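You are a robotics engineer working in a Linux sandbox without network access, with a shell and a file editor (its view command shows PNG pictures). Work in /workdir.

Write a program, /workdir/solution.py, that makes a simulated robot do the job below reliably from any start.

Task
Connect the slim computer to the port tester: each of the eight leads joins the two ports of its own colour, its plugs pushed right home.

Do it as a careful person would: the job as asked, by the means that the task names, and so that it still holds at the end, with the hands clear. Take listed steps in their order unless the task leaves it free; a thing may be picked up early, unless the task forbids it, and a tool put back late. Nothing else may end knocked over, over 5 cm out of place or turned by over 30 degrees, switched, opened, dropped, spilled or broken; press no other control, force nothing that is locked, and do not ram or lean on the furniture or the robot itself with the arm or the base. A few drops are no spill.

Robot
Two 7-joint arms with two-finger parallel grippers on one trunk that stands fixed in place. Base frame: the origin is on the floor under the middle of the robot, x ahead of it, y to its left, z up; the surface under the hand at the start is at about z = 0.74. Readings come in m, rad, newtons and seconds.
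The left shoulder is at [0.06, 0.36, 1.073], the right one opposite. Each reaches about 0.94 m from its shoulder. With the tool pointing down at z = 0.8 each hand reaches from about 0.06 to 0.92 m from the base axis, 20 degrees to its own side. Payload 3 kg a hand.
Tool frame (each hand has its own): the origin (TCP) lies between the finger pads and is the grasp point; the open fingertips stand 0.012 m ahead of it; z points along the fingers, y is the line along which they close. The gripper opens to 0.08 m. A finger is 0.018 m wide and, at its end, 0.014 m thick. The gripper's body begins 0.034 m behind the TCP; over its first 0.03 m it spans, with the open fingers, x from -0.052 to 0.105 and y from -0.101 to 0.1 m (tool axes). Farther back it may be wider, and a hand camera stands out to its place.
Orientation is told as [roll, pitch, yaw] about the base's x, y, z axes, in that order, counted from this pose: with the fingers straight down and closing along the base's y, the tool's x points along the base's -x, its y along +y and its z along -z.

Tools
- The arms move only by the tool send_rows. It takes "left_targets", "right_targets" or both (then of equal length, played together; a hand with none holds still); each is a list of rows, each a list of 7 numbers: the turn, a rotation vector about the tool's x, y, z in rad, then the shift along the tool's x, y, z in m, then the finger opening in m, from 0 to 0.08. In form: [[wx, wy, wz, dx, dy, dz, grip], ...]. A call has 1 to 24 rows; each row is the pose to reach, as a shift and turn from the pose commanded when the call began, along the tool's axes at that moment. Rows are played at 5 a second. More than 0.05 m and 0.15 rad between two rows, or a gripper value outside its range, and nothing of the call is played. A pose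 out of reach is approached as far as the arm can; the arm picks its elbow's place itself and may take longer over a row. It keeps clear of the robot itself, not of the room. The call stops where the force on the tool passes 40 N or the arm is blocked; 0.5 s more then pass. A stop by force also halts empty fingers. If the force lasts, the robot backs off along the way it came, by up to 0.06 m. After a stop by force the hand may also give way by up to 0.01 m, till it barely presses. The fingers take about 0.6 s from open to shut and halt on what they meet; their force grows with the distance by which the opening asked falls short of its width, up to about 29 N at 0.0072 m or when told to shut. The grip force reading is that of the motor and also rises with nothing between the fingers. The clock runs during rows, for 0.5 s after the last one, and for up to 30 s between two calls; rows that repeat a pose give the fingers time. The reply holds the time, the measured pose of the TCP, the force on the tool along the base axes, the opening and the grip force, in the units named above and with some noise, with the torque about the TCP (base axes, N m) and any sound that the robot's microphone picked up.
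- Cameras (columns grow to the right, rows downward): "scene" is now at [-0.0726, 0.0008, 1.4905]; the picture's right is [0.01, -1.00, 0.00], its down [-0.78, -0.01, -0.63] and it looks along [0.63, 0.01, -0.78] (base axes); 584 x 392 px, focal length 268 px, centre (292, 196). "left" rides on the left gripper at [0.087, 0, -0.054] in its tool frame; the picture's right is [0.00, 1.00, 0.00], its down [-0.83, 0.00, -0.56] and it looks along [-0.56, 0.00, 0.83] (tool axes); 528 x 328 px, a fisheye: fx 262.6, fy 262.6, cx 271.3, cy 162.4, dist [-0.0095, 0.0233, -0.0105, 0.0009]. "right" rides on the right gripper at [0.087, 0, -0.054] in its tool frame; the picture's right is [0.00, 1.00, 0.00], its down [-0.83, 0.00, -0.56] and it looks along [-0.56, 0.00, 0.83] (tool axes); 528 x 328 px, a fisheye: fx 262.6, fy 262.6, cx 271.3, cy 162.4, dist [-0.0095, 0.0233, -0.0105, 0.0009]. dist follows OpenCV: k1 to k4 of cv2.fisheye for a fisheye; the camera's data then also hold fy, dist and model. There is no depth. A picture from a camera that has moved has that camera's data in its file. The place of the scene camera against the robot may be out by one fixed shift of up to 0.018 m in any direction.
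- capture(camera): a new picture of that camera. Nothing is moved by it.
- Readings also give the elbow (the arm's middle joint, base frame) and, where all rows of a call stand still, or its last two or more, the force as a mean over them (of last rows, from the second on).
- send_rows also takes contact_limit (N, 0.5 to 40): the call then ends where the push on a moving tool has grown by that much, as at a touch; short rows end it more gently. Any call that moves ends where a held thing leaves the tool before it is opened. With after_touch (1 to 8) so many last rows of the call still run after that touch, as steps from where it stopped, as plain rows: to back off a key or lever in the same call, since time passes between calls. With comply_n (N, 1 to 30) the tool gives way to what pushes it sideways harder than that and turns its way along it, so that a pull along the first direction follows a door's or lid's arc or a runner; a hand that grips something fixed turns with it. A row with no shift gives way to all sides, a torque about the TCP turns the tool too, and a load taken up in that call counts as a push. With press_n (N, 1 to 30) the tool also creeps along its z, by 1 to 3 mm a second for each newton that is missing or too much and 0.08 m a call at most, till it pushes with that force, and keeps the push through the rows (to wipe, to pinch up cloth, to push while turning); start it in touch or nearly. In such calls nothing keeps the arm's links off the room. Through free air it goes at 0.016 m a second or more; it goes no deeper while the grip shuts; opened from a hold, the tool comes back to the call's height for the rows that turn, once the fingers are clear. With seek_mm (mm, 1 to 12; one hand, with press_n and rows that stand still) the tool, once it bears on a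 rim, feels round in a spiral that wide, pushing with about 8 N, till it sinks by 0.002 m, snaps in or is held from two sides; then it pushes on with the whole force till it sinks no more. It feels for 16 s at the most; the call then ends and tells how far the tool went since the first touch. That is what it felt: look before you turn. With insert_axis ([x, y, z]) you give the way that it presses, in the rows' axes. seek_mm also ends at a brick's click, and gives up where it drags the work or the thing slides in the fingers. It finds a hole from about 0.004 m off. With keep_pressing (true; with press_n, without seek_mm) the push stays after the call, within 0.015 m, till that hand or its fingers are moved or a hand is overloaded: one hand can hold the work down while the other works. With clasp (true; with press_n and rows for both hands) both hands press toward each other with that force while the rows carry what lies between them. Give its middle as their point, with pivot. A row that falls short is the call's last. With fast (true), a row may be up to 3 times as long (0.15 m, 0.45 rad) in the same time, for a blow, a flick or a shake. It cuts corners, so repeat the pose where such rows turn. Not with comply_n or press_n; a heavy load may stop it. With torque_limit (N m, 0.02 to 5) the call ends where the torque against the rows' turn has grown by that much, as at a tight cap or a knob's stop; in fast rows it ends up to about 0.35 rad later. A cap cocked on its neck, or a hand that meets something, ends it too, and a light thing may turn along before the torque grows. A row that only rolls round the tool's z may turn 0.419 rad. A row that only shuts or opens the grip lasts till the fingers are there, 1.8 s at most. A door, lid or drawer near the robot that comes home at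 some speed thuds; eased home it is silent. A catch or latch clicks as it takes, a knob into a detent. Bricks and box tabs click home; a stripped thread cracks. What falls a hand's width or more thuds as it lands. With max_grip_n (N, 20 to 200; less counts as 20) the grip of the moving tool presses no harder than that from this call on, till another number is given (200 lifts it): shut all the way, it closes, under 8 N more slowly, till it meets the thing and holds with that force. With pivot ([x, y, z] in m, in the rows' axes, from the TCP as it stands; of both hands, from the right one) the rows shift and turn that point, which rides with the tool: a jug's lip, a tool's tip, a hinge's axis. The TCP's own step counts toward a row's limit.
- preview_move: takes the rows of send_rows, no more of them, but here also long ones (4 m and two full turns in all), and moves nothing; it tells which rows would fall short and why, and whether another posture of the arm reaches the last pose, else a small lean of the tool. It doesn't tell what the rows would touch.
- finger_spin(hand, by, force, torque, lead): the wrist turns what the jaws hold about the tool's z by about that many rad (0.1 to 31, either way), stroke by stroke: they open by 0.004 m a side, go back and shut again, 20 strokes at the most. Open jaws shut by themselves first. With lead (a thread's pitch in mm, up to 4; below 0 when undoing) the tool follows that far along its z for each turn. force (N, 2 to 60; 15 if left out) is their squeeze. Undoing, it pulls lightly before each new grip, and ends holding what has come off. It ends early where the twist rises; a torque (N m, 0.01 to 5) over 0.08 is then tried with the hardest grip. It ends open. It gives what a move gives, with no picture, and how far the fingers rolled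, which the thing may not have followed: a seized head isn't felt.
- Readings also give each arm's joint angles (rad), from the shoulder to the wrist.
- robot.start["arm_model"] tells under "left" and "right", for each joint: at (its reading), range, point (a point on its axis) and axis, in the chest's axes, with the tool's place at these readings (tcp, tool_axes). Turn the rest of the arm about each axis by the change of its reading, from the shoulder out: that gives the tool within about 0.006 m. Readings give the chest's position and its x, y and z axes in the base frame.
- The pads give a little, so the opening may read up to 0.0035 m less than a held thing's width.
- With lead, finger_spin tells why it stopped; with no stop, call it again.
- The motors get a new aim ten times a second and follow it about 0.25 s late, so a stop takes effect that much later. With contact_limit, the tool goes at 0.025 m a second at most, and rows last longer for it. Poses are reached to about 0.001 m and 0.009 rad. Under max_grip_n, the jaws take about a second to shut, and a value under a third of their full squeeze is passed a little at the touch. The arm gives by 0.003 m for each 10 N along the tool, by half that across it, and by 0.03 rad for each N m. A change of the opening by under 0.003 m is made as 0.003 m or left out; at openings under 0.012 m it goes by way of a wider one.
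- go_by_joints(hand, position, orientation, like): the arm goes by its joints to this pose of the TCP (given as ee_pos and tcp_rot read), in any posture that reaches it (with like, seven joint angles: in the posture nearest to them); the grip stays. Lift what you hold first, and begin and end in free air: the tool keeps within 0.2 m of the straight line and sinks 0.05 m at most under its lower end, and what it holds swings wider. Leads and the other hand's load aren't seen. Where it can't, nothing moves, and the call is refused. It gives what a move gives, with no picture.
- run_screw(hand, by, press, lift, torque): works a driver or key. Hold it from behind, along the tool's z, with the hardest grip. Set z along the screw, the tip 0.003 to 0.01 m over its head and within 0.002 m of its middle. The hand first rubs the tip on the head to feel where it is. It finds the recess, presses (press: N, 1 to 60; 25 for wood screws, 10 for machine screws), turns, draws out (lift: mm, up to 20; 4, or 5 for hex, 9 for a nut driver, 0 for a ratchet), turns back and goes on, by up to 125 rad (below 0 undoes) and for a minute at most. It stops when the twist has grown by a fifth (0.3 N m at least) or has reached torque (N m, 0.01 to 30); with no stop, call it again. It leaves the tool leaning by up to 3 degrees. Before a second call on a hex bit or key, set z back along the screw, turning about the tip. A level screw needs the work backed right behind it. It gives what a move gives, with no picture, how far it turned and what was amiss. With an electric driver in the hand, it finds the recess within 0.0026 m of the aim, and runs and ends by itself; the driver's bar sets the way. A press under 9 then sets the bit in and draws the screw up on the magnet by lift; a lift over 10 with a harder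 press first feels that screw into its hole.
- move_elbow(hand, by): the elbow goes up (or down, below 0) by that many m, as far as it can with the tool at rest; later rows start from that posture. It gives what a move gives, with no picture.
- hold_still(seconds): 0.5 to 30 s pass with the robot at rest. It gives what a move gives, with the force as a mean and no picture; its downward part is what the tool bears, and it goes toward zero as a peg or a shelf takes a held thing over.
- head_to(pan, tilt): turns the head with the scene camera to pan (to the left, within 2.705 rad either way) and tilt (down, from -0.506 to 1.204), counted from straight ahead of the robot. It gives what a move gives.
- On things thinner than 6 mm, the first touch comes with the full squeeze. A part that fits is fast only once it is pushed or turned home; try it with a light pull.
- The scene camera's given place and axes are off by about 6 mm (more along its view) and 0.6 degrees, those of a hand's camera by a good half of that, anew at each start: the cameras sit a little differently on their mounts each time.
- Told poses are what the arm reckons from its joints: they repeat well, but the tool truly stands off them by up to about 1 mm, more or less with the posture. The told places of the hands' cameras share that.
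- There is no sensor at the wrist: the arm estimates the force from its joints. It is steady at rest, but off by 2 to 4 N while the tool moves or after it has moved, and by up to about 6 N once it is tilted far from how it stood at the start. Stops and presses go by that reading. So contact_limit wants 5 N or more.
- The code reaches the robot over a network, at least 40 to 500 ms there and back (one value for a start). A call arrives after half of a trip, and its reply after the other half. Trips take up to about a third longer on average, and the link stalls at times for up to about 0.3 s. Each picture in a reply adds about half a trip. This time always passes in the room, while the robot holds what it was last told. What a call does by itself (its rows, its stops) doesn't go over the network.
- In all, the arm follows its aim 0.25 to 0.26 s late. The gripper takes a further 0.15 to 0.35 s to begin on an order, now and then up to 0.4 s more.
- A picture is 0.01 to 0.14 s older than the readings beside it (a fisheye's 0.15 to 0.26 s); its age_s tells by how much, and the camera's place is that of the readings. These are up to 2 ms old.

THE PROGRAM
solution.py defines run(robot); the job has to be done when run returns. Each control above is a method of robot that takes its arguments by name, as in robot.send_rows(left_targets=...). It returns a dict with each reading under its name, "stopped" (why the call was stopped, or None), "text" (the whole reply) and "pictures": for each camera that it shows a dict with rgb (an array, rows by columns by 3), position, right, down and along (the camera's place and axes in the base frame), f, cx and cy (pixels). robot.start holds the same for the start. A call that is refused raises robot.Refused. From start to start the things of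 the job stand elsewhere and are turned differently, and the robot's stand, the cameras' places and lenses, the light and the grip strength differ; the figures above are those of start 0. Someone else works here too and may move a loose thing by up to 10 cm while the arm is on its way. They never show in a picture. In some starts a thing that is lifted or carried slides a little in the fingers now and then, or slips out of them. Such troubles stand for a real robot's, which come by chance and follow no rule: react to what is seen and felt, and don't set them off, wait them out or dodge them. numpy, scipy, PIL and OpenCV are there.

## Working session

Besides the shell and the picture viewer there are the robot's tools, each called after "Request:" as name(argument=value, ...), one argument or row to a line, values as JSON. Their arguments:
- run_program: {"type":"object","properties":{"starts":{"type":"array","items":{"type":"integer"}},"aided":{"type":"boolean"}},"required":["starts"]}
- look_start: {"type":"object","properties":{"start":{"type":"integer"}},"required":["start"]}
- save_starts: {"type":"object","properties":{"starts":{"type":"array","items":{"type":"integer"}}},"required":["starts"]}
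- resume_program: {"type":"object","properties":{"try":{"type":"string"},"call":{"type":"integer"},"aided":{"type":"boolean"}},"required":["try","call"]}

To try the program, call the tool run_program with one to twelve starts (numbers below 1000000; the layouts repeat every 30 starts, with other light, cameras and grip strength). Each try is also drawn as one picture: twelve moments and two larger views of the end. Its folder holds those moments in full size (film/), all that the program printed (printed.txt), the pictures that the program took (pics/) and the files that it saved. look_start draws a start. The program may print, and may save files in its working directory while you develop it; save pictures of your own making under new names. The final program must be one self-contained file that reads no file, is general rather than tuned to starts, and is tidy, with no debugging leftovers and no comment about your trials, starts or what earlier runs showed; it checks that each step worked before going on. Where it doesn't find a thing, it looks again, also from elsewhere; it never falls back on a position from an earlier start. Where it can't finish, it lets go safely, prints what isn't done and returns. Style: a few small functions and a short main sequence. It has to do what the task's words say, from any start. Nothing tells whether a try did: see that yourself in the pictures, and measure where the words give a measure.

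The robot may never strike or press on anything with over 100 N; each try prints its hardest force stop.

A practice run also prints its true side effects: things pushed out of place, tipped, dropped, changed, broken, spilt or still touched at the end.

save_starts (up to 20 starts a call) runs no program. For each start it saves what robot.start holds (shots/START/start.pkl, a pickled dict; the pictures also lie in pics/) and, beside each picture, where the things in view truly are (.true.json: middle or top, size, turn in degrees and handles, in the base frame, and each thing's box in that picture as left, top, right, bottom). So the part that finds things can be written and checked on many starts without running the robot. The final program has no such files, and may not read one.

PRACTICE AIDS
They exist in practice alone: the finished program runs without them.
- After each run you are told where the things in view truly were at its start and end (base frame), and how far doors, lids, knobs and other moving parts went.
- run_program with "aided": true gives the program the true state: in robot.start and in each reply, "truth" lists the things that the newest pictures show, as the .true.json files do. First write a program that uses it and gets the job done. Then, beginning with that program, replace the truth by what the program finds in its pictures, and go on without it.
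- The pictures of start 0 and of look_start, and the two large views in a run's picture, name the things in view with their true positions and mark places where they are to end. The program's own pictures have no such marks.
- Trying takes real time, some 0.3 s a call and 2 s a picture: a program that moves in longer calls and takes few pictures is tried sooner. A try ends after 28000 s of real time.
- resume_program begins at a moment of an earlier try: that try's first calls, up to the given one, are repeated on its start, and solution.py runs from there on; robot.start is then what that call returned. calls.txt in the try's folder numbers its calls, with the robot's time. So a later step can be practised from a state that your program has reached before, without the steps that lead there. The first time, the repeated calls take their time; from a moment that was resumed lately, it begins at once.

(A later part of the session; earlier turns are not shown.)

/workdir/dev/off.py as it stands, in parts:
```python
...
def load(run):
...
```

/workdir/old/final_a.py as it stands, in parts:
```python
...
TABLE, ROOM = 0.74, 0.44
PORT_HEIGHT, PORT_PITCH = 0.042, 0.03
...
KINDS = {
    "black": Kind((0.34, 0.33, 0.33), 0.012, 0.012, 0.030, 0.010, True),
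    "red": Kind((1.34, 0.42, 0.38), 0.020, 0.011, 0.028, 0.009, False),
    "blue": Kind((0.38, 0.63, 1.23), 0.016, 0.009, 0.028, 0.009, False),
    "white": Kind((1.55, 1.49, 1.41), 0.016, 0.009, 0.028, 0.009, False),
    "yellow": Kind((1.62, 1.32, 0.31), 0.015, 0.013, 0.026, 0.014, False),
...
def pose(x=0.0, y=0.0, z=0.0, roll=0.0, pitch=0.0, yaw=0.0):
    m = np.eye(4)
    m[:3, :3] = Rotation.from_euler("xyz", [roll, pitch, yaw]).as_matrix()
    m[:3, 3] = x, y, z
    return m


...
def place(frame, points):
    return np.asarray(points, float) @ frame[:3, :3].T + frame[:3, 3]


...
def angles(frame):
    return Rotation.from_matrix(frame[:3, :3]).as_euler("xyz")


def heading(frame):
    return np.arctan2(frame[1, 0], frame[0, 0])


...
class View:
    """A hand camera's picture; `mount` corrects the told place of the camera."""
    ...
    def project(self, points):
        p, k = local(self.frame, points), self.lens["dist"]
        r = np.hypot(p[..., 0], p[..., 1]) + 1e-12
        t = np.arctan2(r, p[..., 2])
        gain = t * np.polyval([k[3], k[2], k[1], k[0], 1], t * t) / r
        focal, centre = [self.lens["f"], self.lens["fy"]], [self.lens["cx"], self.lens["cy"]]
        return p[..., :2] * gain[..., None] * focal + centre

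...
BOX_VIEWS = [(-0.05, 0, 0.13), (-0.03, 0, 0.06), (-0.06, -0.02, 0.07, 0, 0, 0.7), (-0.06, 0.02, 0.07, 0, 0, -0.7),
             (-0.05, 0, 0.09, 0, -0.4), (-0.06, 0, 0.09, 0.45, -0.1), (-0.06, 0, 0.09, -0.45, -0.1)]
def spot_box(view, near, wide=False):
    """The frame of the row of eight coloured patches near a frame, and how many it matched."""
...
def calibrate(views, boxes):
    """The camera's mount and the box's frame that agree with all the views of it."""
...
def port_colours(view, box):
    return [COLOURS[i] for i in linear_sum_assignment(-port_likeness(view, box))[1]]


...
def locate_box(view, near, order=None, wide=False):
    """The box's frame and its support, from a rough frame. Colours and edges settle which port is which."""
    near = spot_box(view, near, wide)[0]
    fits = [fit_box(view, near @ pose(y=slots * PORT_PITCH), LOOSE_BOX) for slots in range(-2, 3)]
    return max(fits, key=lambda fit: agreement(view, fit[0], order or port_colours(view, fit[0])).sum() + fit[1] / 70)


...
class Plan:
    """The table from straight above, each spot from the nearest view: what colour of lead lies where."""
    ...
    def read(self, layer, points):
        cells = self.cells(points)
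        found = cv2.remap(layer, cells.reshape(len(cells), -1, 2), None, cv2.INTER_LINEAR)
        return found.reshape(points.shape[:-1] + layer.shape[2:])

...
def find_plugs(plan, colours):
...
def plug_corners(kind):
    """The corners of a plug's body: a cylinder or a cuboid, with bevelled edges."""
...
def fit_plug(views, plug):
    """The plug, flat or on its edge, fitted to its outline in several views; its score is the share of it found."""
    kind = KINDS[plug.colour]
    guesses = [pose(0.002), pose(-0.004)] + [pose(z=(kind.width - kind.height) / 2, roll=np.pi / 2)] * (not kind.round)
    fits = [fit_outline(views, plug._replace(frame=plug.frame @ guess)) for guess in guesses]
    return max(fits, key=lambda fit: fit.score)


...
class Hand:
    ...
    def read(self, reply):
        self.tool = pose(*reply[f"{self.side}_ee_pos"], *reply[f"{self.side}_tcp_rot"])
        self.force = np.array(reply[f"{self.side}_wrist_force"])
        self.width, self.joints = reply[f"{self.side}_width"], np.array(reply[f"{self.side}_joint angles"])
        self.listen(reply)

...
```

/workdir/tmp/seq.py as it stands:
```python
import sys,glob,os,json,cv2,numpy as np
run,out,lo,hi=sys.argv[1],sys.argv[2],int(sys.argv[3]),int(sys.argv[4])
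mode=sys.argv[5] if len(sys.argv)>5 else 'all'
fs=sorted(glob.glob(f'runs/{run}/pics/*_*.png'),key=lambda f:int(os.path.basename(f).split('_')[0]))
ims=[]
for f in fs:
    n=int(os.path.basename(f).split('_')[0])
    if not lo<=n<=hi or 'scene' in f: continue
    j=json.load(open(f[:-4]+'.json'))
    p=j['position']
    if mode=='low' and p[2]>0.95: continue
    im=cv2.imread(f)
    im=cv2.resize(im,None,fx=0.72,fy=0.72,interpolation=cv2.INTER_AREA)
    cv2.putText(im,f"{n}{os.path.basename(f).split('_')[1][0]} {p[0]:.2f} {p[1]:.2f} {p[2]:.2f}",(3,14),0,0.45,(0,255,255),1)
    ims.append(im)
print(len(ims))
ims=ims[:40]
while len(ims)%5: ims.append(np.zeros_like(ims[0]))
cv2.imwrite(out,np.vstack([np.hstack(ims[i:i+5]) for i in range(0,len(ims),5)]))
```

View /workdir/tmp/c.png

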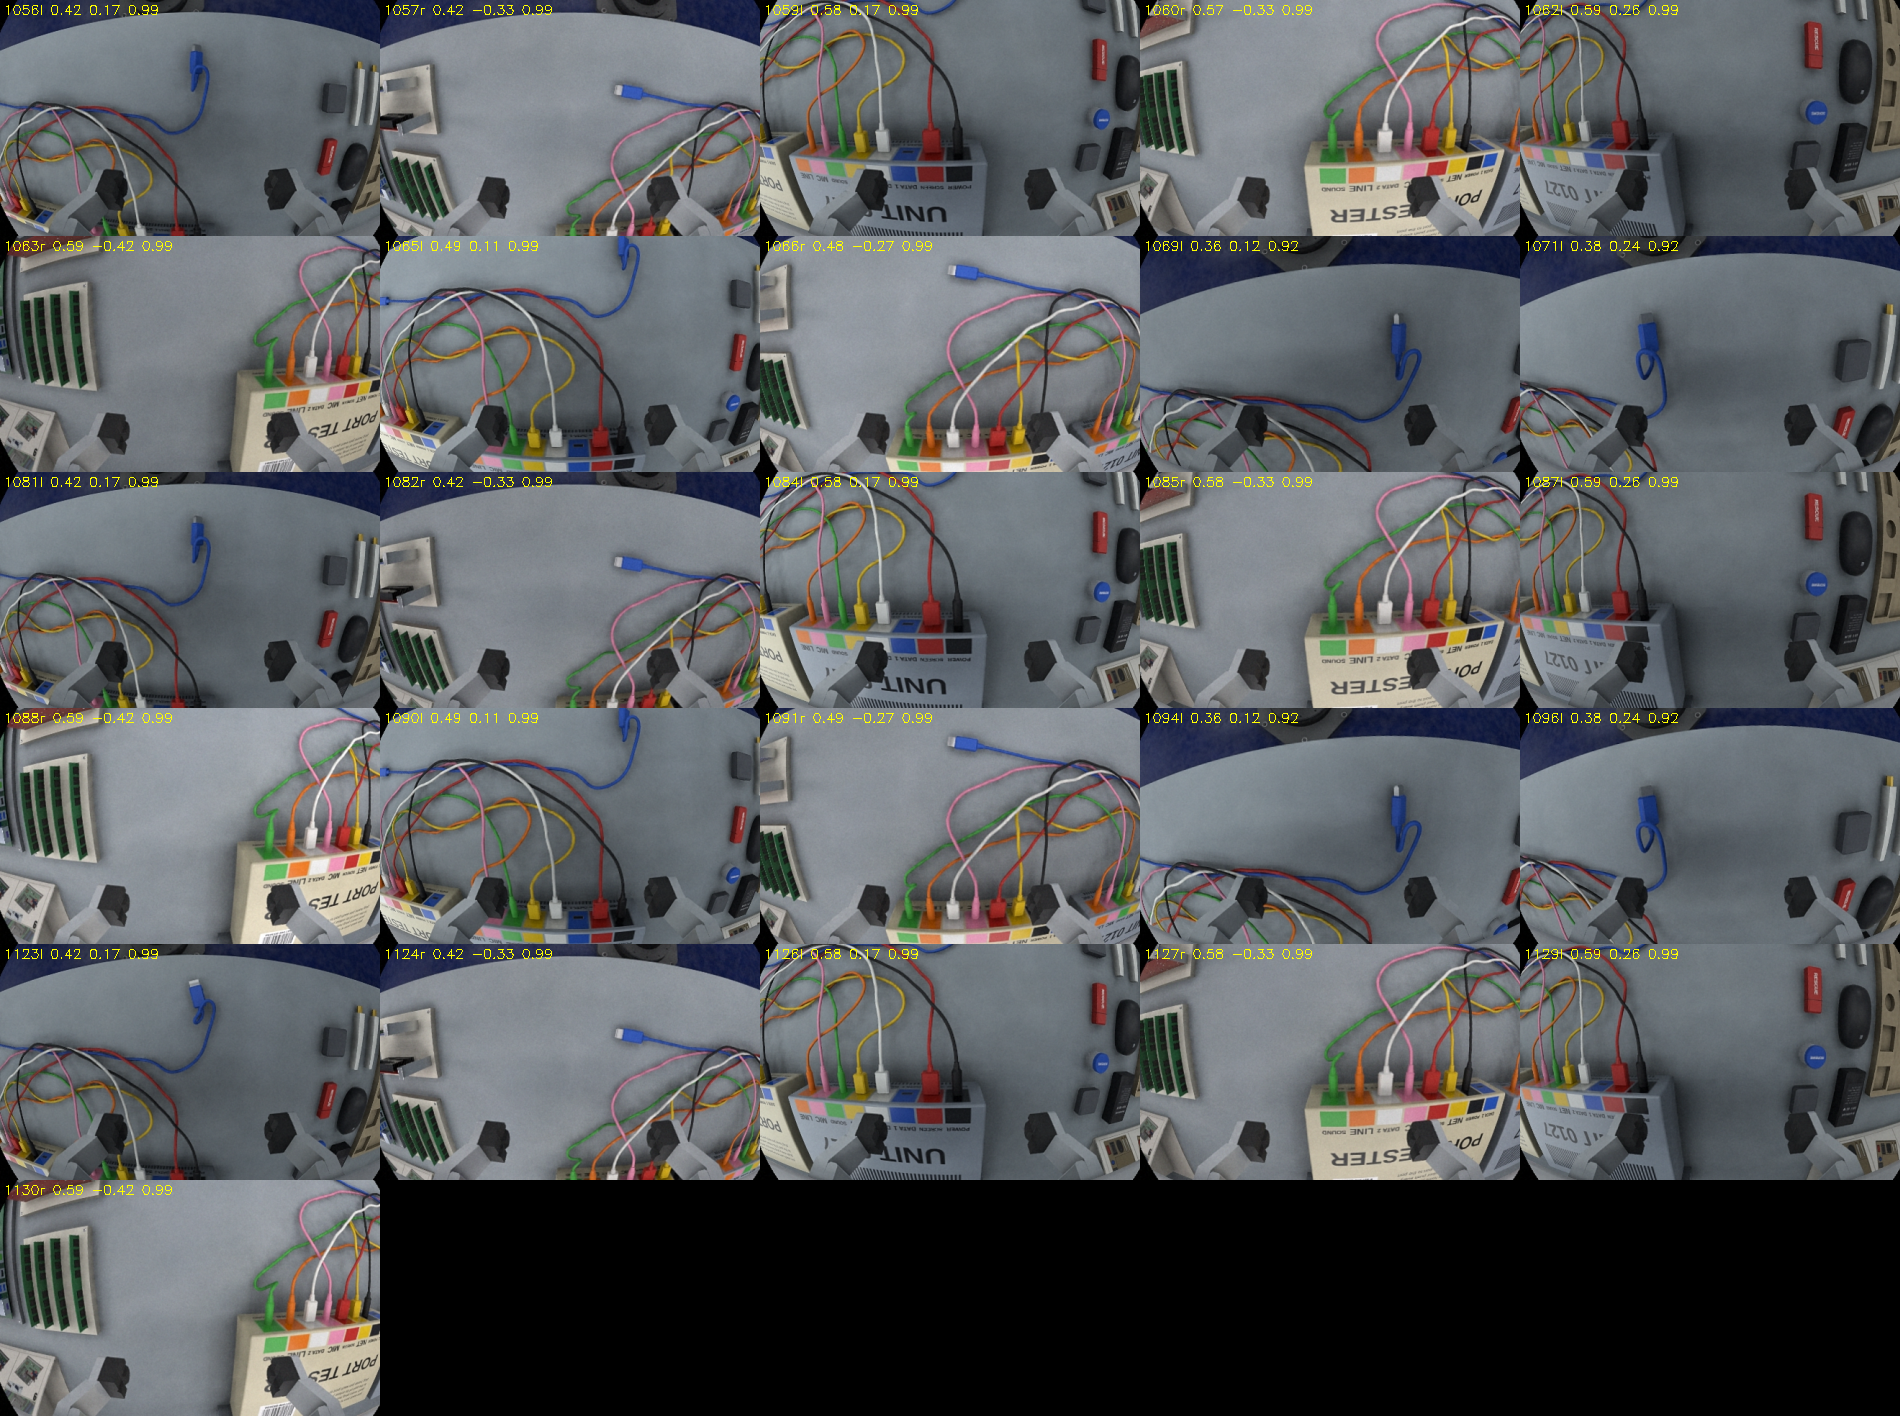

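```bash
cd /workdir; cat dev/p3_plug.py; sed -n '1030,1125p' runs/058_start381/calls.txt | awk '{printf "%s:%s:%s ", $1,$2,substr($4,1,4)}'; cat dev/mk.sh dev/final.sh; ls dev
```

```text
# ---------------------------------------------------------------- the leads

Plug = namedtuple("Plug", "colour frame score")
CLEAR = 1.15


class Plan:
    """The table from straight above, each spot from the nearest view: what colour of lead lies where."""

    def __init__(self, views, edge, frame, xs, ys, step):
        self.frame = pose(*frame[:2, 3], TABLE + 0.007, yaw=heading(frame))
        self.step, self.corner = step, np.array([xs[0], ys[0]])
        xs, ys = np.arange(*xs, step), np.arange(*ys, step)
        self.points = sheet(self.frame, xs, ys).reshape(len(xs), -1, 3)
        self.from_edge = local(edge, self.points)[..., 0]
        self.rgb = np.zeros(self.points.shape, np.float32); self.sum = 1e-30  # dbg
        likes = weights = 0
        for like, weight in map(self.redraw, views):
            likes, weights = likes + like * weight[..., None], weights + weight
        self.seen, self.like = np.float32(weights > 0), likes / (weights + 1e-30)[..., None]
        disc = cv2.getStructuringElement(cv2.MORPH_ELLIPSE, (round(0.007 / step),) * 2)
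        self.thick = cv2.morphologyEx(self.like, cv2.MORPH_OPEN, disc)

    def redraw(self, view):
        pixels = view.project(self.points)
        seen = view.shows(pixels) & (self.from_edge > -0.03)
        u, v = pixels[seen].T.astype(int)
        seen[seen] = view.hidden[v, u] == 0
        rgb = np.clip(view.sample(pixels), 0, 255)
        away = np.linalg.norm(self.points[..., :2] - view.frame[:2, 3], axis=2)
        grey = table_grey(rgb[seen & (self.from_edge > 0) & (away < 0.25)])
        rgb[(self.from_edge < 0.001) & (rgb.max(-1) < 0.95 * grey.max())] = grey  # the dark floor beyond the table
        light = np.where(seen & (abs(chroma(rgb / grey)) < 0.06), rgb[..., 0] / grey[0], 1)
        sparse = percentile_filter(light[::8, ::8], 65, 13).clip(0.7, 1.3)
        light = cv2.resize(cv2.blur(sparse, (5, 5)), light.shape[::-1])
        w = (seen * np.exp(-away / 0.015))[..., None]; self.rgb = self.rgb + w * rgb; self.sum = self.sum + w  # dbg
        return likeness(rgb, light[..., None] * grey), np.float32(seen * np.exp(-away / 0.015))

    def cells(self, points):
        return ((local(self.frame, points)[..., 1::-1] - self.corner[::-1]) / self.step).astype(np.float32)

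    def mark(self, plug):
        """Enter a plug's metal tip, which has no colour of its own, among the thick things."""
        kind, outline = KINDS[plug.colour], np.zeros(self.seen.shape, np.uint8)
        corners = sheet(plug.frame, [-0.005, kind.tip], fan(kind.width / 2 - 0.002, 2))
        cv2.fillConvexPoly(outline, cv2.convexHull(np.int32(self.cells(corners))), 1)
        self.thick[outline > 0, COLOURS.index(plug.colour)] = 1

    def read(self, layer, points):
        cells = self.cells(points)
        found = cv2.remap(layer, cells.reshape(len(cells), -1, 2), None, cv2.INTER_LINEAR)
        return found.reshape(points.shape[:-1] + layer.shape[2:])

    def foreign(self, layer, colour, points):
        """How much a layer shows of the other colours at these points."""
        return np.delete(self.read(layer, points), COLOURS.index(colour), -1).max(-1)

    def shows(self, plug):
        around = sheet(plug.frame, [-0.025, -0.012, 0.002], [-0.004, 0.004])
        return self.read(self.seen, around).min() > 0.5


def match_plug(plan, colour, middle):
    """The plug that best explains a thick spot of its colour."""
    kind, layer = KINDS[colour], np.ascontiguousarray(plan.like[..., COLOURS.index(colour)])
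    xs, half = np.linspace(-kind.body / 2 + 0.002, kind.body / 2 - 0.002, 6), kind.width / 2
    body = grid(xs, np.linspace(0.002 - half, half - 0.002, 3), [0])
    flanks = grid(xs, [-half - 0.005, half + 0.005], [0])
    ahead = grid(kind.body / 2 + np.array([0.005, 0.012, 0.019]), [-0.003, 0, 0.003], [0])
    onward = np.array([(kind.body / 2 + r * np.cos(t), r * np.sin(t), 0) for r in (0.018, 0.026) for t in fan(0.7, 11)])
    shoulders = grid(-kind.body / 2 - np.array([0.012, 0.018]), [-0.007, 0.007], [0])
    cable = grid(-kind.body / 2 - np.array([0.008, 0.016, 0.024, 0.032]), [-0.002, 0, 0.002], [0])
    best = Plug(colour, pose(*middle), -1)
    for yaws, reach in ((np.arange(0, 6.28, 0.2), 0.01), (fan(0.12, 9), 0.002)):
        frames = np.array([best.frame @ pose(yaw=yaw) for yaw in yaws])
        shifts = grid(fan(reach, 9), fan(0.002, 3), [0])

        def found(marks):
            points = np.einsum("fij,spj->fspi", frames[:, :3, :3], shifts[:, None] + marks) + best.frame[:3, 3]
            return plan.read(layer, points)

        trail = found(cable).reshape(len(yaws), -1, 4, 3).max(-1).mean(-1)
        goes_on = found(onward).reshape(len(yaws), -1, 2, 11).max(-1).min(-1)
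        score = (found(body).mean(-1) + 0.5 * trail - found(flanks).mean(-1)
                 - 0.6 * found(ahead).mean(-1) - 0.4 * goes_on - 0.5 * found(shoulders).mean(-1))
        i, j = np.unravel_index(score.argmax(), score.shape)
        best = Plug(colour, frames[i] @ pose(*shifts[j]), float(score[i, j]))
    frame = best.frame @ pose(kind.body / 2)
    frame[2, 3] = TABLE + kind.height / 2
    return best._replace(frame=frame)


def find_plugs(plan, colours):
    plugs, cells = [], round(0.03 / plan.step)
    for colour in colours:
        thick = cv2.GaussianBlur(plan.like[..., COLOURS.index(colour)], (0, 0), 0.004 / plan.step)
        for _ in range(12):
            row, column = np.unravel_index(thick.argmax(), thick.shape)
            if thick[row, column] < 0.45:
                break
            plugs.append(match_plug(plan, colour, plan.points[row, column]))
            cv2.circle(thick, (int(column), int(row)), cells, 0, -1)
    return [plug for plug in plugs if plug.score > 0.6 and plan.shows(plug)]


def trace(plan, colour, start):
    """Points on a lead's cable, and how far along it each lies from a start.

    Thick stretches only link the thin ones; black ones do not even that, as they may be shadows.
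    """
    like, thick = (layer[..., COLOURS.index(colour)] for layer in (plan.like, plan.thick))
    thin = cv2.dilate(thick, np.ones((5, 5)))[::3, ::3] < 0.3
    lead = (cv2.blur(like, (3, 3))[::3, ::3] > 0.3) & (thin | (colour != "black"))
    points = np.vstack([start[:3, 3], plan.points[::3, ::3][lead]])
    tree = cKDTree(points[:, :2])
    along = dijkstra(tree.sparse_distance_matrix(tree, 0.03, output_type="coo_matrix").tocsr(), indices=0)
    cable = np.isfinite(along) & np.r_[True, thin[lead]]
    return points[cable], along[cable]


def cable_of(plan, plug):
    return trace(plan, plug.colour, plug.frame @ pose(-0.04))


def plug_corners(kind):
    """The corners of a plug's body: a cylinder or a cuboid, with bevelled edges."""
    if kind.round:
        ring = np.exp(1j * np.arange(16) * np.pi / 8) * kind.width / 2
        return np.array([(x, at.real, at.imag) for x in (-0.0003, 0.0003 - kind.body) for at in ring])
    half = np.array([kind.body, kind.width, kind.height]) / 2
    signs = grid(*[[-1, 1]] * 3)
    return (signs[:, None] * (half - 0.0012 * (1 - np.eye(3)))).reshape(-1, 3) - (kind.body / 2, 0, 0)


def plug_tone(rgb, grey, colour):
    """A measure of each pixel that is about one higher on a plug's body than beside it."""
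    light = (rgb / grey).mean(-1)
    if colour in ("black", "white"):
        return -1.5 * light.clip(0, 0.8) if colour == "black" else 2 * np.log(light.clip(0.7))
    return likeness(rgb, grey)[..., COLOURS.index(colour)]


def plug_edges(view, plug, reach):
    """Points on the outline of a plug's body (its frame), with the pixel and the normal seen for each."""
    kind = KINDS[plug.colour]
    corners = plug_corners(kind)
    flat = view.project(place(plug.frame, corners))
    ring = cv2.convexHull(np.float32(flat), returnPoints=False)[:, 0]
    ring = np.r_[ring, ring[0]]
    lengths = np.r_[0, np.linalg.norm(np.diff(flat[ring], axis=0), axis=1).cumsum()]
    marks = np.arange(0.5, 64) / 64 * lengths[-1]
    points = np.stack([np.interp(marks, lengths, corners[ring, i]) for i in range(3)], 1)
    along = np.diff(flat[ring], axis=0)[np.searchsorted(lengths, marks) - 1]
    normals = along[:, ::-1] * (1, -1) / np.linalg.norm(along, axis=1, keepdims=True)
    pixels = view.project(place(plug.frame, points))
    normals *= np.sign(((pixels - flat.mean(0)) * normals).sum(1))[:, None]
    steps = np.arange(-reach, reach + 0.1, 0.25)
    profile = view.sample(pixels[:, None] + steps[:, None] * normals[:, None])
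    around = view.colour_at(sheet(plug.frame, np.linspace(-0.06, 0.03, 12), fan(0.05, 12)))
    tone = plug_tone(profile, table_grey(around), plug.colour)
    fall = np.maximum(-gaussian_filter1d(tone, 2, order=1, mode="nearest"), 1e-6)
    offset = fall ** 4 @ steps / (fall ** 4).sum(1)
    beside_relief = (points[:, 0] > 0.0013 - kind.body) | (abs(points[:, 1]) > 0.0045)
    good = (fall.max(1) > 0.025) & (abs(offset) < 0.8 * reach) & beside_relief
    return points[good], (pixels + offset[:, None] * normals)[good], normals[good]


def fit_plug(views, plug):
    """The plug, flat or on its edge, fitted to its outline in several views; its score is the share of it found."""
    kind = KINDS[plug.colour]
    guesses = [pose(0.002), pose(-0.004)] + [pose(z=(kind.width - kind.height) / 2, roll=np.pi / 2)] * (not kind.round)
    fits = [fit_outline(views, plug._replace(frame=plug.frame @ guess)) for guess in guesses]
    return max(fits, key=lambda fit: fit.score)


def fit_outline(views, plug):
    spread = [3e-3, 3e-3, 2e-3, 1e-4 if KINDS[plug.colour].round else 0.08, 0.06, 0.1, 0.5]
    guess, change = plug.frame, np.zeros(7)
    for reach in (8, 6, 4, 3):
        edges = [plug_edges(view, plug, reach) for view in views]

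        def misfit(x):
            frame, blur = guess @ twist(x[:6]), 4 * (x[6] - 0.45)
            return np.concatenate([edge_misfit(view, frame, seen) + blur for view, seen in zip(views, edges)]) / reach

        change = solve(misfit, spread, change, rounds=3)
        found = (abs(misfit(change)) < 1.5).sum() / 64 / len(views)
        plug = Plug(plug.colour, guess @ twist(change[:6]), found - 0.1 * abs(change[6]))
    return plug


def front_edge(view, plug):
    """How much higher a held plug's front edge is seen than expected, its slope, and how far it is from straight."""
    kind = KINDS[plug.colour]
    across, heights = fan(kind.width / 2 - 0.003, 15), np.arange(-0.007, 0.007, 0.0001)
    crown = np.sqrt(kind.width ** 2 / 4 - across ** 2) if kind.round else np.full(15, kind.height / 2)
    points = grid([-0.0003 if kind.round else -0.0012], across, heights).reshape(15, -1, 3)
    rgb = view.colour_at(place(plug.frame, points + crown[:, None, None] * (0, 0, 1)))
    if plug.colour in ("black", "white"):
        unlike = np.linalg.norm(rgb - np.median(rgb[5:10, 20:45], (0, 1)), axis=2)
    else:
        unlike = -(chroma(rgb) / chroma(kind.tint)).real
    rise = gaussian_filter1d(unlike, 3, order=1).clip(1e-6)
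    typical = np.median(rise, 0)
    first = np.argmax(typical > 0.4 * typical.max())
    height = heights[first + typical[first:first + 8].argmax()]
    weight = (rise * np.exp(-((heights - height) / 0.0012) ** 2)) ** 4
    found = weight @ heights / weight.sum(1)
    line = solve(lambda x: (x[0] + x[1] * across - found) / 6e-5, [0.005, 0.3], np.array([height, 0]), rounds=8)
    return *line, np.median(abs(line[0] + line[1] * across - found))


def plug_at_port(view, port, colour):
    """How far a plug stands out of its port, and its strain relief to the left; None if it is gone."""
    kind, outs, asides = KINDS[colour], np.arange(-0.002, 0.012, 0.0002), fan(0.014, 57)
    across = fan(kind.width / 2 - 0.001, 11)
    grey = table_grey(view.colour_at(place(port, grid(np.linspace(-0.1, -0.01, 10), fan(0.05, 10), [-PORT_HEIGHT]))))

    def seen(behind, across):
        return view.colour_at(place(port, grid(-behind, across, [kind.height / 2 - 0.002]))).reshape(len(behind), -1, 3)

    def rise(behind):
        return gaussian_filter1d(plug_tone(seen(behind, across), grey, colour).mean(1), 2, order=1, mode="nearest")

    if likeness(seen(np.arange(0.012, 0.026, 0.001), across), grey)[..., COLOURS.index(colour)].mean() < 0.35:
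        return None
    gap = min(outs[rise(outs).argmax()], outs[rise(outs + kind.body).argmin()])
    behind = seen(gap + kind.body + np.linspace(0.004, 0.01, 5), asides)
    relief = likeness(behind, grey)[..., COLOURS.index(colour)].mean(0)
    return gap, asides[gaussian_filter1d(relief, 5, mode="constant").argmax()]


def on_edge(plug):
    return abs(plug.frame[2, 1]) > 0.7


def standing_height(plug):
    return KINDS[plug.colour].width if on_edge(plug) else KINDS[plug.colour].height
1030:2241.1:send 1031:2241.2:capt 1032:2247.0:send 1033:2248.2:send 1034:2249.6:send 1035:2250.6:send 1036:2252.6:send 1037:2254.4:send 1038:2255.6:send 1039:2257.4:send 1040:2260.4:send 1041:2261.6:send 1042:2263.6:send 1043:2265.7:send 1044:2266.9:send 1045:2269.1:send 1046:2276.1:send 1047:2279.9:send 1048:2294.9:send 1049:2297.3:send 1050:2298.3:send 1051:2302.0:go_b 1052:2303.4:send 1053:2304.2:send 1054:2305.2:send 1055:2306.2:send 1056:2309.0:send 1057:2309.0:capt 1058:2309.2:capt 1059:2311.2:send 1060:2311.3:capt 1061:2311.4:capt 1062:2315.1:send 1063:2315.2:capt 1064:2315.3:capt 1065:2317.6:send 1066:2317.7:capt 1067:2317.8:capt 1068:2322.9:send 1069:2328.6:send 1070:2330.8:send 1071:2333.8:send 1072:2335.4:send 1073:2338.8:send 1074:2343.8:send 1075:2348.7:send 1076:2353.7:send 1077:2358.7:send 1078:2360.6:send 1079:2361.8:send 1080:2364.0:send 1081:2366.9:send 1082:2382.8:send 1083:2383.8:send 1084:2386.1:go_b 1085:2388.9:send 1086:2389.0:capt 1087:2389.1:capt 1088:2391.2:send 1089:2391.2:capt 1090:2391.4:capt 1091:2395.2:send 1092:2395.3:capt 1093:2395.4:capt 1094:2397.6:send 1095:2397.7:capt 1096:2397.8:capt 1097:2403.4:send 1098:2408.1:send 1099:2411.1:send 1100:2412.7:send 1101:2416.1:send 1102:2421.1:send 1103:2426.1:send 1104:2431.1:send 1105:2436.1:send 1106:2441.1:send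 1107:2446.1:send 1108:2451.0:send 1109:2456.0:send 1110:2459.0:send 1111:2460.6:send 1112:2464.0:send 1113:2482.7:send 1114:2483.7:send 1115:2487.4:go_b 1116:2490.2:send 1117:2490.2:capt 1118:2490.4:capt 1119:2492.4:send 1120:2492.5:capt 1121:2492.6:capt 1122:2496.4:send 1123:2496.5:capt 1124:2496.6:capt 1125:2498.9:send #!/bin/bash
cd /workdir
out=""
for f in dev/p[0-9]_*.py; do [ -n "$out" ] && out+=$'\n\n\n'; out+="$(cat $f)"; done
echo "$out" > tmp/lib.py
cp tmp/lib.py solution.py
[ -n "$1" ] && cat dev/$1.py >> solution.py
cat dev/dbg.py >> solution.py
python3 -m py_compile solution.py
#!/bin/bash
cd /workdir
dev/mk.sh e7
grep -v '# dbg$' tmp/lib.py > solution.py
python3 -m py_compile solution.py; python3 -m pyflakes solution.py 2>/dev/null; grep -n -E "note\(|dbg|SCENES|checkpoint|dump_plan" solution.py; wc -l solution.py
arm.py
base.py
chk.sh
dbg.py
e1.py
e2.py
e3.py
e4.py
e5.py
e6.py
e7.py
e8.py
e9.py
ecommon.py
ed.py
exp.py
final.sh
hov.py
j.sh
jobs.py
lg.sh
mk.sh
motion.py
mplans.py
off.py
p1_core.py
p2_box.py
p3_plug.py
p4_hand.py
p5_look.py
p6_ways.py
p7_handle.py
p8_main.py
plans.py
res.sh
seatlib.py
seats.py
sheet.py
t_box.py
t_cal.py
t_edge.py
t_fit.py
t_front.py
t_gap.py
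t_held.py
t_home.py
t_hue.py
t_insp.py
t_lay.py
t_order.py
t_plan.py
t_plugs.py
t_seat2.py
t_side.py
t_sides.py
t_spot.py
t_strip.py
t_study.py
t_survey.py
t_top.py
t_z.py
v0.py
x1.py
x2.py
x3.py
x4.py
x5.py
x6.py
x7.py
xres.sh
zoom.py
```

```bash
cd /workdir; cat dev/p1_core.py | sed -n 1,189p; cat dev/dbg.py; cat dev/e7.py; cat dev/t_fit.py | head -40
```

```text
"""Join a computer and a port tester with eight colour-coded leads.

Lengths are in metres and poses are 4 x 4 matrices in the base frame. A box's frame lies in
the middle of its row of ports, x into the box and z up. A plug's frame lies on its shoulder
(where the body meets the metal tip), x toward the tip: when it is home, it is the port's frame.
"""
from collections import Counter, namedtuple
from contextlib import suppress

import cv2
import numpy as np
from scipy.ndimage import gaussian_filter1d, percentile_filter
from scipy.optimize import linear_sum_assignment
from scipy.sparse.csgraph import dijkstra
from scipy.spatial import cKDTree
from scipy.spatial.transform import Rotation

TABLE, ROOM = 0.74, 0.44
PORT_HEIGHT, PORT_PITCH = 0.042, 0.03
BOX_WIDTH, BOX_DEPTH, TOP = 0.266, 0.16, 0.0301
PATCH_SIDE, PATCH_LOW, PATCH_HIGH, TAG_NEAR, TAG_FAR = 0.0136, -0.014, 0.023, 0.0032, 0.0223
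RELIEF_WIDTH, CABLE, LEAD, SAG, TAUT = 0.006, 0.004, 0.56, 1.1e-4, 7
FINGER_THICK, FINGER_WIDE, FINGER_TIP, OPEN = 0.014, 0.018, 0.012, 0.08

Kind = namedtuple("Kind", "tint width height body tip round")
KINDS = {
    "black": Kind((0.34, 0.33, 0.33), 0.012, 0.012, 0.030, 0.010, True),
    "red": Kind((1.34, 0.42, 0.38), 0.020, 0.011, 0.028, 0.009, False),
    "blue": Kind((0.38, 0.63, 1.23), 0.016, 0.009, 0.028, 0.009, False),
    "white": Kind((1.55, 1.49, 1.41), 0.016, 0.009, 0.028, 0.009, False),
    "yellow": Kind((1.62, 1.32, 0.31), 0.015, 0.013, 0.026, 0.014, False),
    "green": Kind((0.58, 1.16, 0.52), 0.010, 0.010, 0.026, 0.014, True),
    "pink": Kind((1.52, 0.98, 1.14), 0.010, 0.010, 0.026, 0.014, True),
    "orange": Kind((1.53, 0.80, 0.32), 0.010, 0.010, 0.026, 0.014, True),
}
COLOURS = list(KINDS)
FINGERS_DOWN = np.diag([-1.0, 1.0, -1.0, 1.0])


# ---------------------------------------------------------------- geometry

def pose(x=0.0, y=0.0, z=0.0, roll=0.0, pitch=0.0, yaw=0.0):
    m = np.eye(4)
    m[:3, :3] = Rotation.from_euler("xyz", [roll, pitch, yaw]).as_matrix()
    m[:3, 3] = x, y, z
    return m


def twist(change):
    """The pose of a shift (three numbers) and a rotation vector (three more)."""
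    m = np.eye(4)
    m[:3, :3] = cv2.Rodrigues(np.array(change[3:], float))[0]
    m[:3, 3] = change[:3]
    return m


def between(a, b):
    """The shift and rotation vector that lead from pose a to pose b, in a's axes."""
    m = np.linalg.inv(a) @ b
    return np.r_[m[:3, 3], Rotation.from_matrix(m[:3, :3]).as_rotvec()]


def place(frame, points):
    return np.asarray(points, float) @ frame[:3, :3].T + frame[:3, 3]


def local(frame, points):
    return (np.asarray(points, float) - frame[:3, 3]) @ frame[:3, :3]


def angles(frame):
    return Rotation.from_matrix(frame[:3, :3]).as_euler("xyz")


def heading(frame):
    return np.arctan2(frame[1, 0], frame[0, 0])


def level(frame):
    return pose(*frame[:3, 3], yaw=heading(frame))


def raised(frame, height):
    return pose(z=height) @ frame


def apart(a, b):
    """The distance of two frames along the table."""
    return np.linalg.norm(a[:2, 3] - b[:2, 3])


def grid(xs, ys, zs):
    return np.stack(np.meshgrid(xs, ys, zs, indexing="ij"), -1).reshape(-1, 3)


def fan(half, count):
    """So many evenly spaced values from -half to half."""
    return np.linspace(-half, half, count)


def sheet(frame, xs, ys):
    """A grid of points in the plane of a frame's x and y."""
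    return place(frame, grid(xs, ys, [0]))


def solve(misfit, spread, start=None, rounds=4):
    """Robust least squares for parameters that are expected within +-spread of zero."""
    spread = np.asarray(spread, float)
    x = np.zeros(len(spread)) if start is None else start / spread
    for _ in range(rounds):
        r = misfit(x * spread)
        slope = np.stack([(misfit((x + e) * spread) - r) * 1e3 for e in np.eye(len(x)) * 1e-3], 1)
        weighted = slope / (1 + (r / 2) ** 2)[:, None]
        x = x - np.linalg.solve(slope.T @ weighted + np.eye(len(x)), weighted.T @ r + x)
    return x * spread


# ---------------------------------------------------------------- pictures

class View:
    """A hand camera's picture; `mount` corrects the told place of the camera."""

    def __init__(self, picture, mount):
        self.lens = picture
        self.rgb = picture["rgb"].astype(np.float32)
        axes = np.array([picture["right"], picture["down"], picture["along"]]).T
        self.told = pose(*picture["position"])
        self.told[:3, :3] = Rotation.from_matrix(axes).as_matrix()
        self.frame = self.told @ twist(mount)
        self.hidden = np.zeros(self.rgb.shape[:2], np.uint8)

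    def project(self, points):
        p, k = local(self.frame, points), self.lens["dist"]
        r = np.hypot(p[..., 0], p[..., 1]) + 1e-12
        t = np.arctan2(r, p[..., 2])
        gain = t * np.polyval([k[3], k[2], k[1], k[0], 1], t * t) / r
        focal, centre = [self.lens["f"], self.lens["fy"]], [self.lens["cx"], self.lens["cy"]]
        return p[..., :2] * gain[..., None] * focal + centre

    def shows(self, pixels):
        height, width = self.rgb.shape[:2]
        u, v = pixels[..., 0], pixels[..., 1]
        inside_lens = np.hypot(u - self.lens["cx"], v - self.lens["cy"]) < 1.03 * self.lens["f"]
        return inside_lens & (u > 2) & (u < width - 3) & (v > 2) & (v < height - 3)

    def hide(self, frame, xs, ys, zs):
        """Mark what a cuboid covers."""
        for low, high in zip(ys[:-1], ys[1:]):
            corners = self.project(place(frame, grid(xs, [low, high], zs)))
            cv2.fillConvexPoly(self.hidden, cv2.convexHull(np.int32(np.round(corners))), 1)

    def sample(self, pixels):
        rows = pixels.reshape(len(pixels), -1, 2).astype(np.float32)
        return cv2.remap(self.rgb, rows, None, cv2.INTER_CUBIC).reshape(*pixels.shape[:-1], 3)

    def colour_at(self, points):
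        return self.sample(self.project(points))


def ramp(value, zero, one):
    return np.clip((value - zero) / (one - zero), 0, 1)


def chroma(rgb):
    """Hue and saturation as the angle and length of a complex number."""
    return np.asarray(rgb, np.float32) @ np.exp(2j * np.pi / 3 * np.arange(3)).astype(np.complex64)


def likeness(rgb, grey):
    """How much each pixel looks like each lead's colour, given the table's grey."""
    seen = np.float32(rgb / grey)
    tints = np.array([kind.tint for kind in KINDS.values()], np.float32)
    shade = np.clip(seen.max(-1, keepdims=True) / 0.9, 0.45, 1)
    share = chroma(seen)[..., None] / shade / chroma(tints)
    like = ramp(abs(np.angle(share)), 0.27, 0.14) * ramp(abs(share), 0.15, 0.75)
    white = np.minimum(KINDS["white"].tint[0], 255 / grey[..., 0]).clip(1.08) - 1
    dull = ramp(abs(chroma(seen)) / (seen.mean(-1) + 0.3), 0.22, 0.14)
    like[..., COLOURS.index("white")] = dull * ramp((seen[..., 0] - 1) / white, 0.25, 0.7)
    like[..., COLOURS.index("black")] = dull * ramp(seen.mean(-1), 0.62, 0.42)
    return like.astype(np.float32)


def table_grey(rgb):
    """The commonest dull colour among the given pixels."""
    rgb = rgb.reshape(-1, 3)
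    dull = rgb[(np.ptp(rgb, axis=1) < 0.3 * rgb.max(1)) & (rgb.max(1) > 45)]
    return np.median(dull, 0) if len(dull) else np.full(3, 128, np.float32)




# ---- development wrapper
import pickle as _pk, time as _tm, traceback as _tb
np.set_printoptions(precision=4, suppress=True, linewidth=170)
_LOG = open("log.txt", "w")
_PICS = {}
_STATE = {"calls": 0, "t": 0.0, "last": {}}
_print = print
def note(*a):
    _print(f"[{_STATE['calls']} t={_STATE['t']:.0f} p{len(_PICS)}]", *a, file=_LOG, flush=True)
class _Spy:
    def __init__(s, r): s._r = r; s.start = r.start; s.Refused = r.Refused; _STATE["last"] = r.start
    def __getattr__(s, name):
        f = getattr(s._r, name)
        def call(**kw):
            rep = f(**kw); _STATE["calls"] += 1
            if name == "capture":
                c = kw["camera"]; p = dict(rep["pictures"][c]); l = _STATE["last"]
                if c != "scene": p.update(tcp=l[c + "_ee_pos"], rot=l[c + "_tcp_rot"], w=l[c + "_width"])
                p["truth"] = rep.get("truth"); p["side"] = c
                _PICS[f"{len(_PICS)}"] = p
            elif "time" in rep and "left_ee_pos" in rep:
                _STATE["t"] = rep["time"]; _STATE["last"] = rep
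                odd = [l for l in rep["text"].split("\n") if l and not l.startswith(("left_", "right_", "time", "chest", "head", "truth", "left j", "right j", "stops so"))]
                if odd: note("   reply:", " | ".join(odd)[:400])
            return rep
        return call
_run = run
def run(robot):
    try: _run(_Spy(robot))
    except Exception: _print(_tb.format_exc()[-1500:])
    finally: _pk.dump(_PICS, open("pics.pkl", "wb"))
print = note
def dump_plan(plan, plugs):
    im = np.uint8(np.clip(plan.rgb / plan.sum, 0, 255)).copy()
    tints = np.array([k.tint for k in KINDS.values()]); tints[0] = (0, 1.4, 1.4)
    im2 = np.uint8(np.clip(plan.like @ tints * 170, 0, 255))
    im = np.ascontiguousarray(im[::-1, ::-1]); im2 = np.ascontiguousarray(im2[::-1, ::-1])
    for p in plugs:
        kd = KINDS[p.colour]
        uv = np.array(im.shape[1::-1]) - 1 - plan.cells(place(p.frame, [(0, kd.width / 2, 0), (-kd.body, kd.width / 2, 0), (-kd.body, -kd.width / 2, 0), (0, -kd.width / 2, 0), (kd.tip, 0, 0)]))
        cv2.polylines(im2, [np.int32(uv * 8)], True, (255, 255, 255), 1, cv2.LINE_AA, 3)
        cv2.putText(im2, f"{p.colour[:3]}{p.score:.2f}", tuple(np.int32(uv[0] + (-20, -12))), 0, .4, (255, 255, 255), 1)
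    tag = "s" if plan.step > 0.0009 else "e"
    cv2.imwrite(f"{tag}{len(_PICS):03d}.jpg", np.hstack([im, im2])[..., ::-1], [1, 92])
def snap_scene(hand):
    if SCENES: hand.robot.capture(camera="scene")
def checkpoint(hands):
    note("CHECKPOINT", _STATE["calls"], [(h.mount.round(6).tolist(), h.numbers(h.box).round(6).tolist(), h.order, sorted(h.home)) for h in hands])
def resumed(hands):
    if not RESUME: return False
    for h, (m, b, o, home) in zip(hands, RESUME):
        h.mount, h.box, h.order, h.home = np.array(m), pose(*b), o, set(home); h.first_box = h.box
    return True
_find_box = find_box
MOST_STEPS = LIMIT
def find_box(hand):
    if not resumed((hand, hand.other) if hand.side == "left" else (hand.other, hand)): _find_box(hand)


LIMIT, SCENES, RESUME = 60, False, None
import pickle,time,sys,subprocess
exec(open('tmp/lib.py').read())
np.set_printoptions(precision=4,suppress=True,linewidth=170)
run=sys.argv[1]; P=pickle.load(open(f'runs/{run}/pics.pkl','rb')); S=pickle.load(open(f'runs/{run}/state.pkl','rb')); R=pickle.load(open(f'runs/{run}/rec.pkl','rb'))
ims=[]; last=0
for side,n,c,fr in R:
    if n-last<2: last=n; continue
    last=n
    if len(sys.argv)>2 and c not in sys.argv[2:]: continue
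    views=[View(P[str(i)],S[side][0]) for i in (n-2,n-1)]
    pl=Plan(views[1],pose(*fr[:2,3],TABLE+.007,yaw=heading(fr)),(-.085,.03),(-.07,.07),.0007,np.zeros((328,528),bool))
    q=find_plugs(pl,[c])
    if not q: continue
    p=fit_plug(views,max(q,key=lambda p:p.score))
    print(side,c,p.frame[:3,3],Rotation.from_matrix(p.frame[:3,:3]).as_euler('xyz'),round(p.score,2))
    for v in views:
        m=v.project(place(p.frame,[-.012,0,0])); K=4; o=np.round(m-(36,42)).astype(int)
        im=cv2.resize(v.rgb[o[1]:o[1]+84,o[0]:o[0]+72].astype(np.uint8),None,fx=K,fy=K,interpolation=cv2.INTER_CUBIC)
        if im.shape[:2]!=(84*K,72*K): continue
        T=lambda uv:np.int32(np.round((uv-o+.5)*K-.5))
        cv2.polylines(im,[cv2.convexHull(T(v.project(place(p.frame,plug_corners(KINDS[c])))))],True,(0,255,255),1)
        for u in T(plug_edges(v,p,3)[1]): cv2.circle(im,tuple(map(int,u)),1,(255,0,255),-1)
        ims.append(im[::-1,::-1])
while len(ims)%6: ims.append(ims[0]*0)
cv2.imwrite('tmp/a.png',np.vstack([np.hstack(ims[i:i+6]) for i in range(0,len(ims),6)])[...,::-1])
```

```bash
cd /workdir; cat > tmp/off381.py <<'E'
import glob,os,json,sys
exec(open('old/final_a.py').read())
np.set_printoptions(precision=4,suppress=True,linewidth=170)
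run='058_start381'
def pic(n,mount):
    f=glob.glob(f'runs/{run}/pics/{n:03d}_*.png')[0]; j=json.load(open(f[:-4]+'.json'))
    j['rgb']=cv2.imread(f)[...,::-1].copy(); return View(j,mount)
def calib(ns,first):
    box,score=spot_box(pic(ns[0],np.zeros(6)),first,wide=True)
    views,boxes,order=[],[],None
    for n in ns[1:]:
        views.append(pic(n,np.zeros(6)))
        boxes.append(locate_box(views[-1], boxes[0] if boxes else box, order)[0])
        box = pose(*boxes[0][:2, 3], TABLE + PORT_HEIGHT, yaw=heading(boxes[0]))
        order = port_colours(views[0], boxes[0])
    return calibrate(views,boxes)
ns=sorted(int(os.path.basename(f).split('_')[0]) for f in glob.glob(f'runs/{run}/pics/*_left.png'))
mount,box,err=calib(ns[1:2+len(BOX_VIEWS)],pose(0.67,0.16,TABLE+PORT_HEIGHT)); print(mount,err)
edge=pose(0.33,0,TABLE); ims=[]
for pair,at in (((1069,1071),(0.385,0.215)),((1094,1096),(0.385,0.215))):
    views=[pic(n,mount) for n in pair]
    for yaw in (0,np.pi):
        plan=Plan(views,edge,pose(*at,TABLE,yaw=yaw),(-0.1,0.1),(-0.08,0.08),0.0007)
        q=sorted(find_plugs(plan,['blue']),key=lambda p:-p.score)
        for p in q:
            print(pair,'seen',p.frame[:3,3],round(heading(p.frame),2),round(p.score,2))
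            f=fit_plug(views,p); print('   fit',f.frame[:3,3],angles(f.frame),round(f.score,2))
            if yaw==0 and p is q[0]:
              for v in views:
                m=v.project(place(f.frame,[-.012,0,0])); K=4; o=np.round(m-(50,55)).astype(int)
                im=cv2.resize(v.rgb[o[1]:o[1]+110,o[0]:o[0]+100].astype(np.uint8),None,fx=K,fy=K,interpolation=cv2.INTER_CUBIC)
                T=lambda uv:np.int32(np.round((uv-o+.5)*K-.5))
                cv2.polylines(im,[cv2.convexHull(T(v.project(place(f.frame,plug_corners(KINDS['blue'])))))],True,(0,255,255),1)
                cv2.circle(im,tuple(map(int,T(v.project(place(f.frame,[.009,0,0]))))),3,(255,0,0),-1)
                ims.append(im)
views=[pic(n,mount) for n in (1056,1059,1062,1065)]
plan=Plan(views,edge,pose(0.4,0.2,TABLE),(-0.1,0.2),(-0.15,0.15),0.001)
for p in find_plugs(plan,['blue']): print('survey',p.frame[:3,3],round(heading(p.frame),2),round(p.score,2))
cv2.imwrite('tmp/a.png',np.hstack(ims)[...,::-1])
E
python3 tmp/off381.py; python3 tmp/seq.py 058_start381 tmp/c.png 80 160; sed -n '995,1058p' runs/058_start381/calls.txt | awk '{printf "%s:%s:%s ", $1,$2,substr($4,1,4)}'
```

```text
[-0.001   0.0016  0.0056  0.004   0.0086  0.0018] 0.20868185289256036
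(1069, 1071) seen [0.3943 0.1725 0.7445] -3.02 1.28
   fit [0.3945 0.1733 0.7457] [-0.1819  0.12   -3.101 ] 0.63
(1069, 1071) seen [0.3395 0.23   0.7445] -1.48 0.87
   fit [0.3359 0.23   0.7515] [ 1.5172  0.0488 -1.5961] 0.51
(1069, 1071) seen [0.395  0.1722 0.7445] -3.02 1.28
   fit [0.3945 0.1733 0.7457] [-0.1824  0.1196 -3.1008] 0.63
(1069, 1071) seen [0.3396 0.2297 0.7445] -1.51 0.9
   fit [0.3364 0.2295 0.7535] [ 1.49   -0.0214 -1.5828] 0.59
(1069, 1071) seen [0.4627 0.1872 0.7445] 0.34 0.6
   fit [0.4632 0.1842 0.747 ] [ 1.3719 -0.0861  0.2923] 0.17
(1094, 1096) seen [0.3945 0.1725 0.7445] -3.02 1.27
   fit [0.3944 0.1733 0.7454] [-0.1779  0.123  -3.0971] 0.64
(1094, 1096) seen [0.3388 0.234  0.7445] -1.51 0.87
   fit [0.335  0.2331 0.748 ] [ 1.605  -0.0148 -1.5536] 0.63
(1094, 1096) seen [0.4627 0.1869 0.7445] 0.34 0.6
   fit [0.4582 0.1882 0.746 ] [-0.062   0.0351  0.5346] 0.17
(1094, 1096) seen [0.3942 0.1733 0.7445] -3.05 1.28
   fit [0.3944 0.1734 0.7455] [-0.1835  0.1197 -3.1008] 0.64
(1094, 1096) seen [0.3396 0.2292 0.7445] -1.51 0.9
   fit [0.3361 0.2303 0.7484] [ 1.4792  0.122  -1.5788] 0.52
(1094, 1096) seen [0.463  0.1868 0.7445] 0.34 0.61
   fit [0.461  0.1844 0.7473] [ 1.4674 -0.1062  0.3607] 0.19
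survey [0.392  0.1759 0.7445] 3.06 1.11
survey [0.3427 0.2638 0.7445] -1.39 0.8
survey [0.3302 0.3327 0.7445] 1.69 0.85
survey [0.3409 0.1983 0.7445] -1.45 0.6
16
995:2182.9:capt 996:2186.6:send 997:2186.7:capt 998:2186.8:capt 999:2189.0:send 1000:2189.1:capt 1001:2189.2:capt 1002:2194.7:send 1003:2196.5:send 1004:2196.6:capt 1005:2198.2:send 1006:2198.3:capt 1007:2199.9:send 1008:2200.7:send 1009:2215.3:send 1010:2216.3:send 1011:2218.5:send 1012:2219.3:send 1013:2220.3:send 1014:2221.3:send 1015:2224.1:send 1016:2224.1:capt 1017:2224.3:capt 1018:2226.3:send 1019:2226.4:capt 1020:2226.5:capt 1021:2230.3:send 1022:2230.4:capt 1023:2230.5:capt 1024:2232.7:send 1025:2232.8:capt 1026:2232.9:capt 1027:2237.6:send 1028:2239.4:send 1029:2239.4:capt 1030:2241.1:send 1031:2241.2:capt 1032:2247.0:send 1033:2248.2:send 1034:2249.6:send 1035:2250.6:send 1036:2252.6:send 1037:2254.4:send 1038:2255.6:send 1039:2257.4:send 1040:2260.4:send 1041:2261.6:send 1042:2263.6:send 1043:2265.7:send 1044:2266.9:send 1045:2269.1:send 1046:2276.1:send 1047:2279.9:send 1048:2294.9:send 1049:2297.3:send 1050:2298.3:send 1051:2302.0:go_b 1052:2303.4:send 1053:2304.2:send 1054:2305.2:send 1055:2306.2:send 1056:2309.0:send 1057:2309.0:capt 1058:2309.2:capt 
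```

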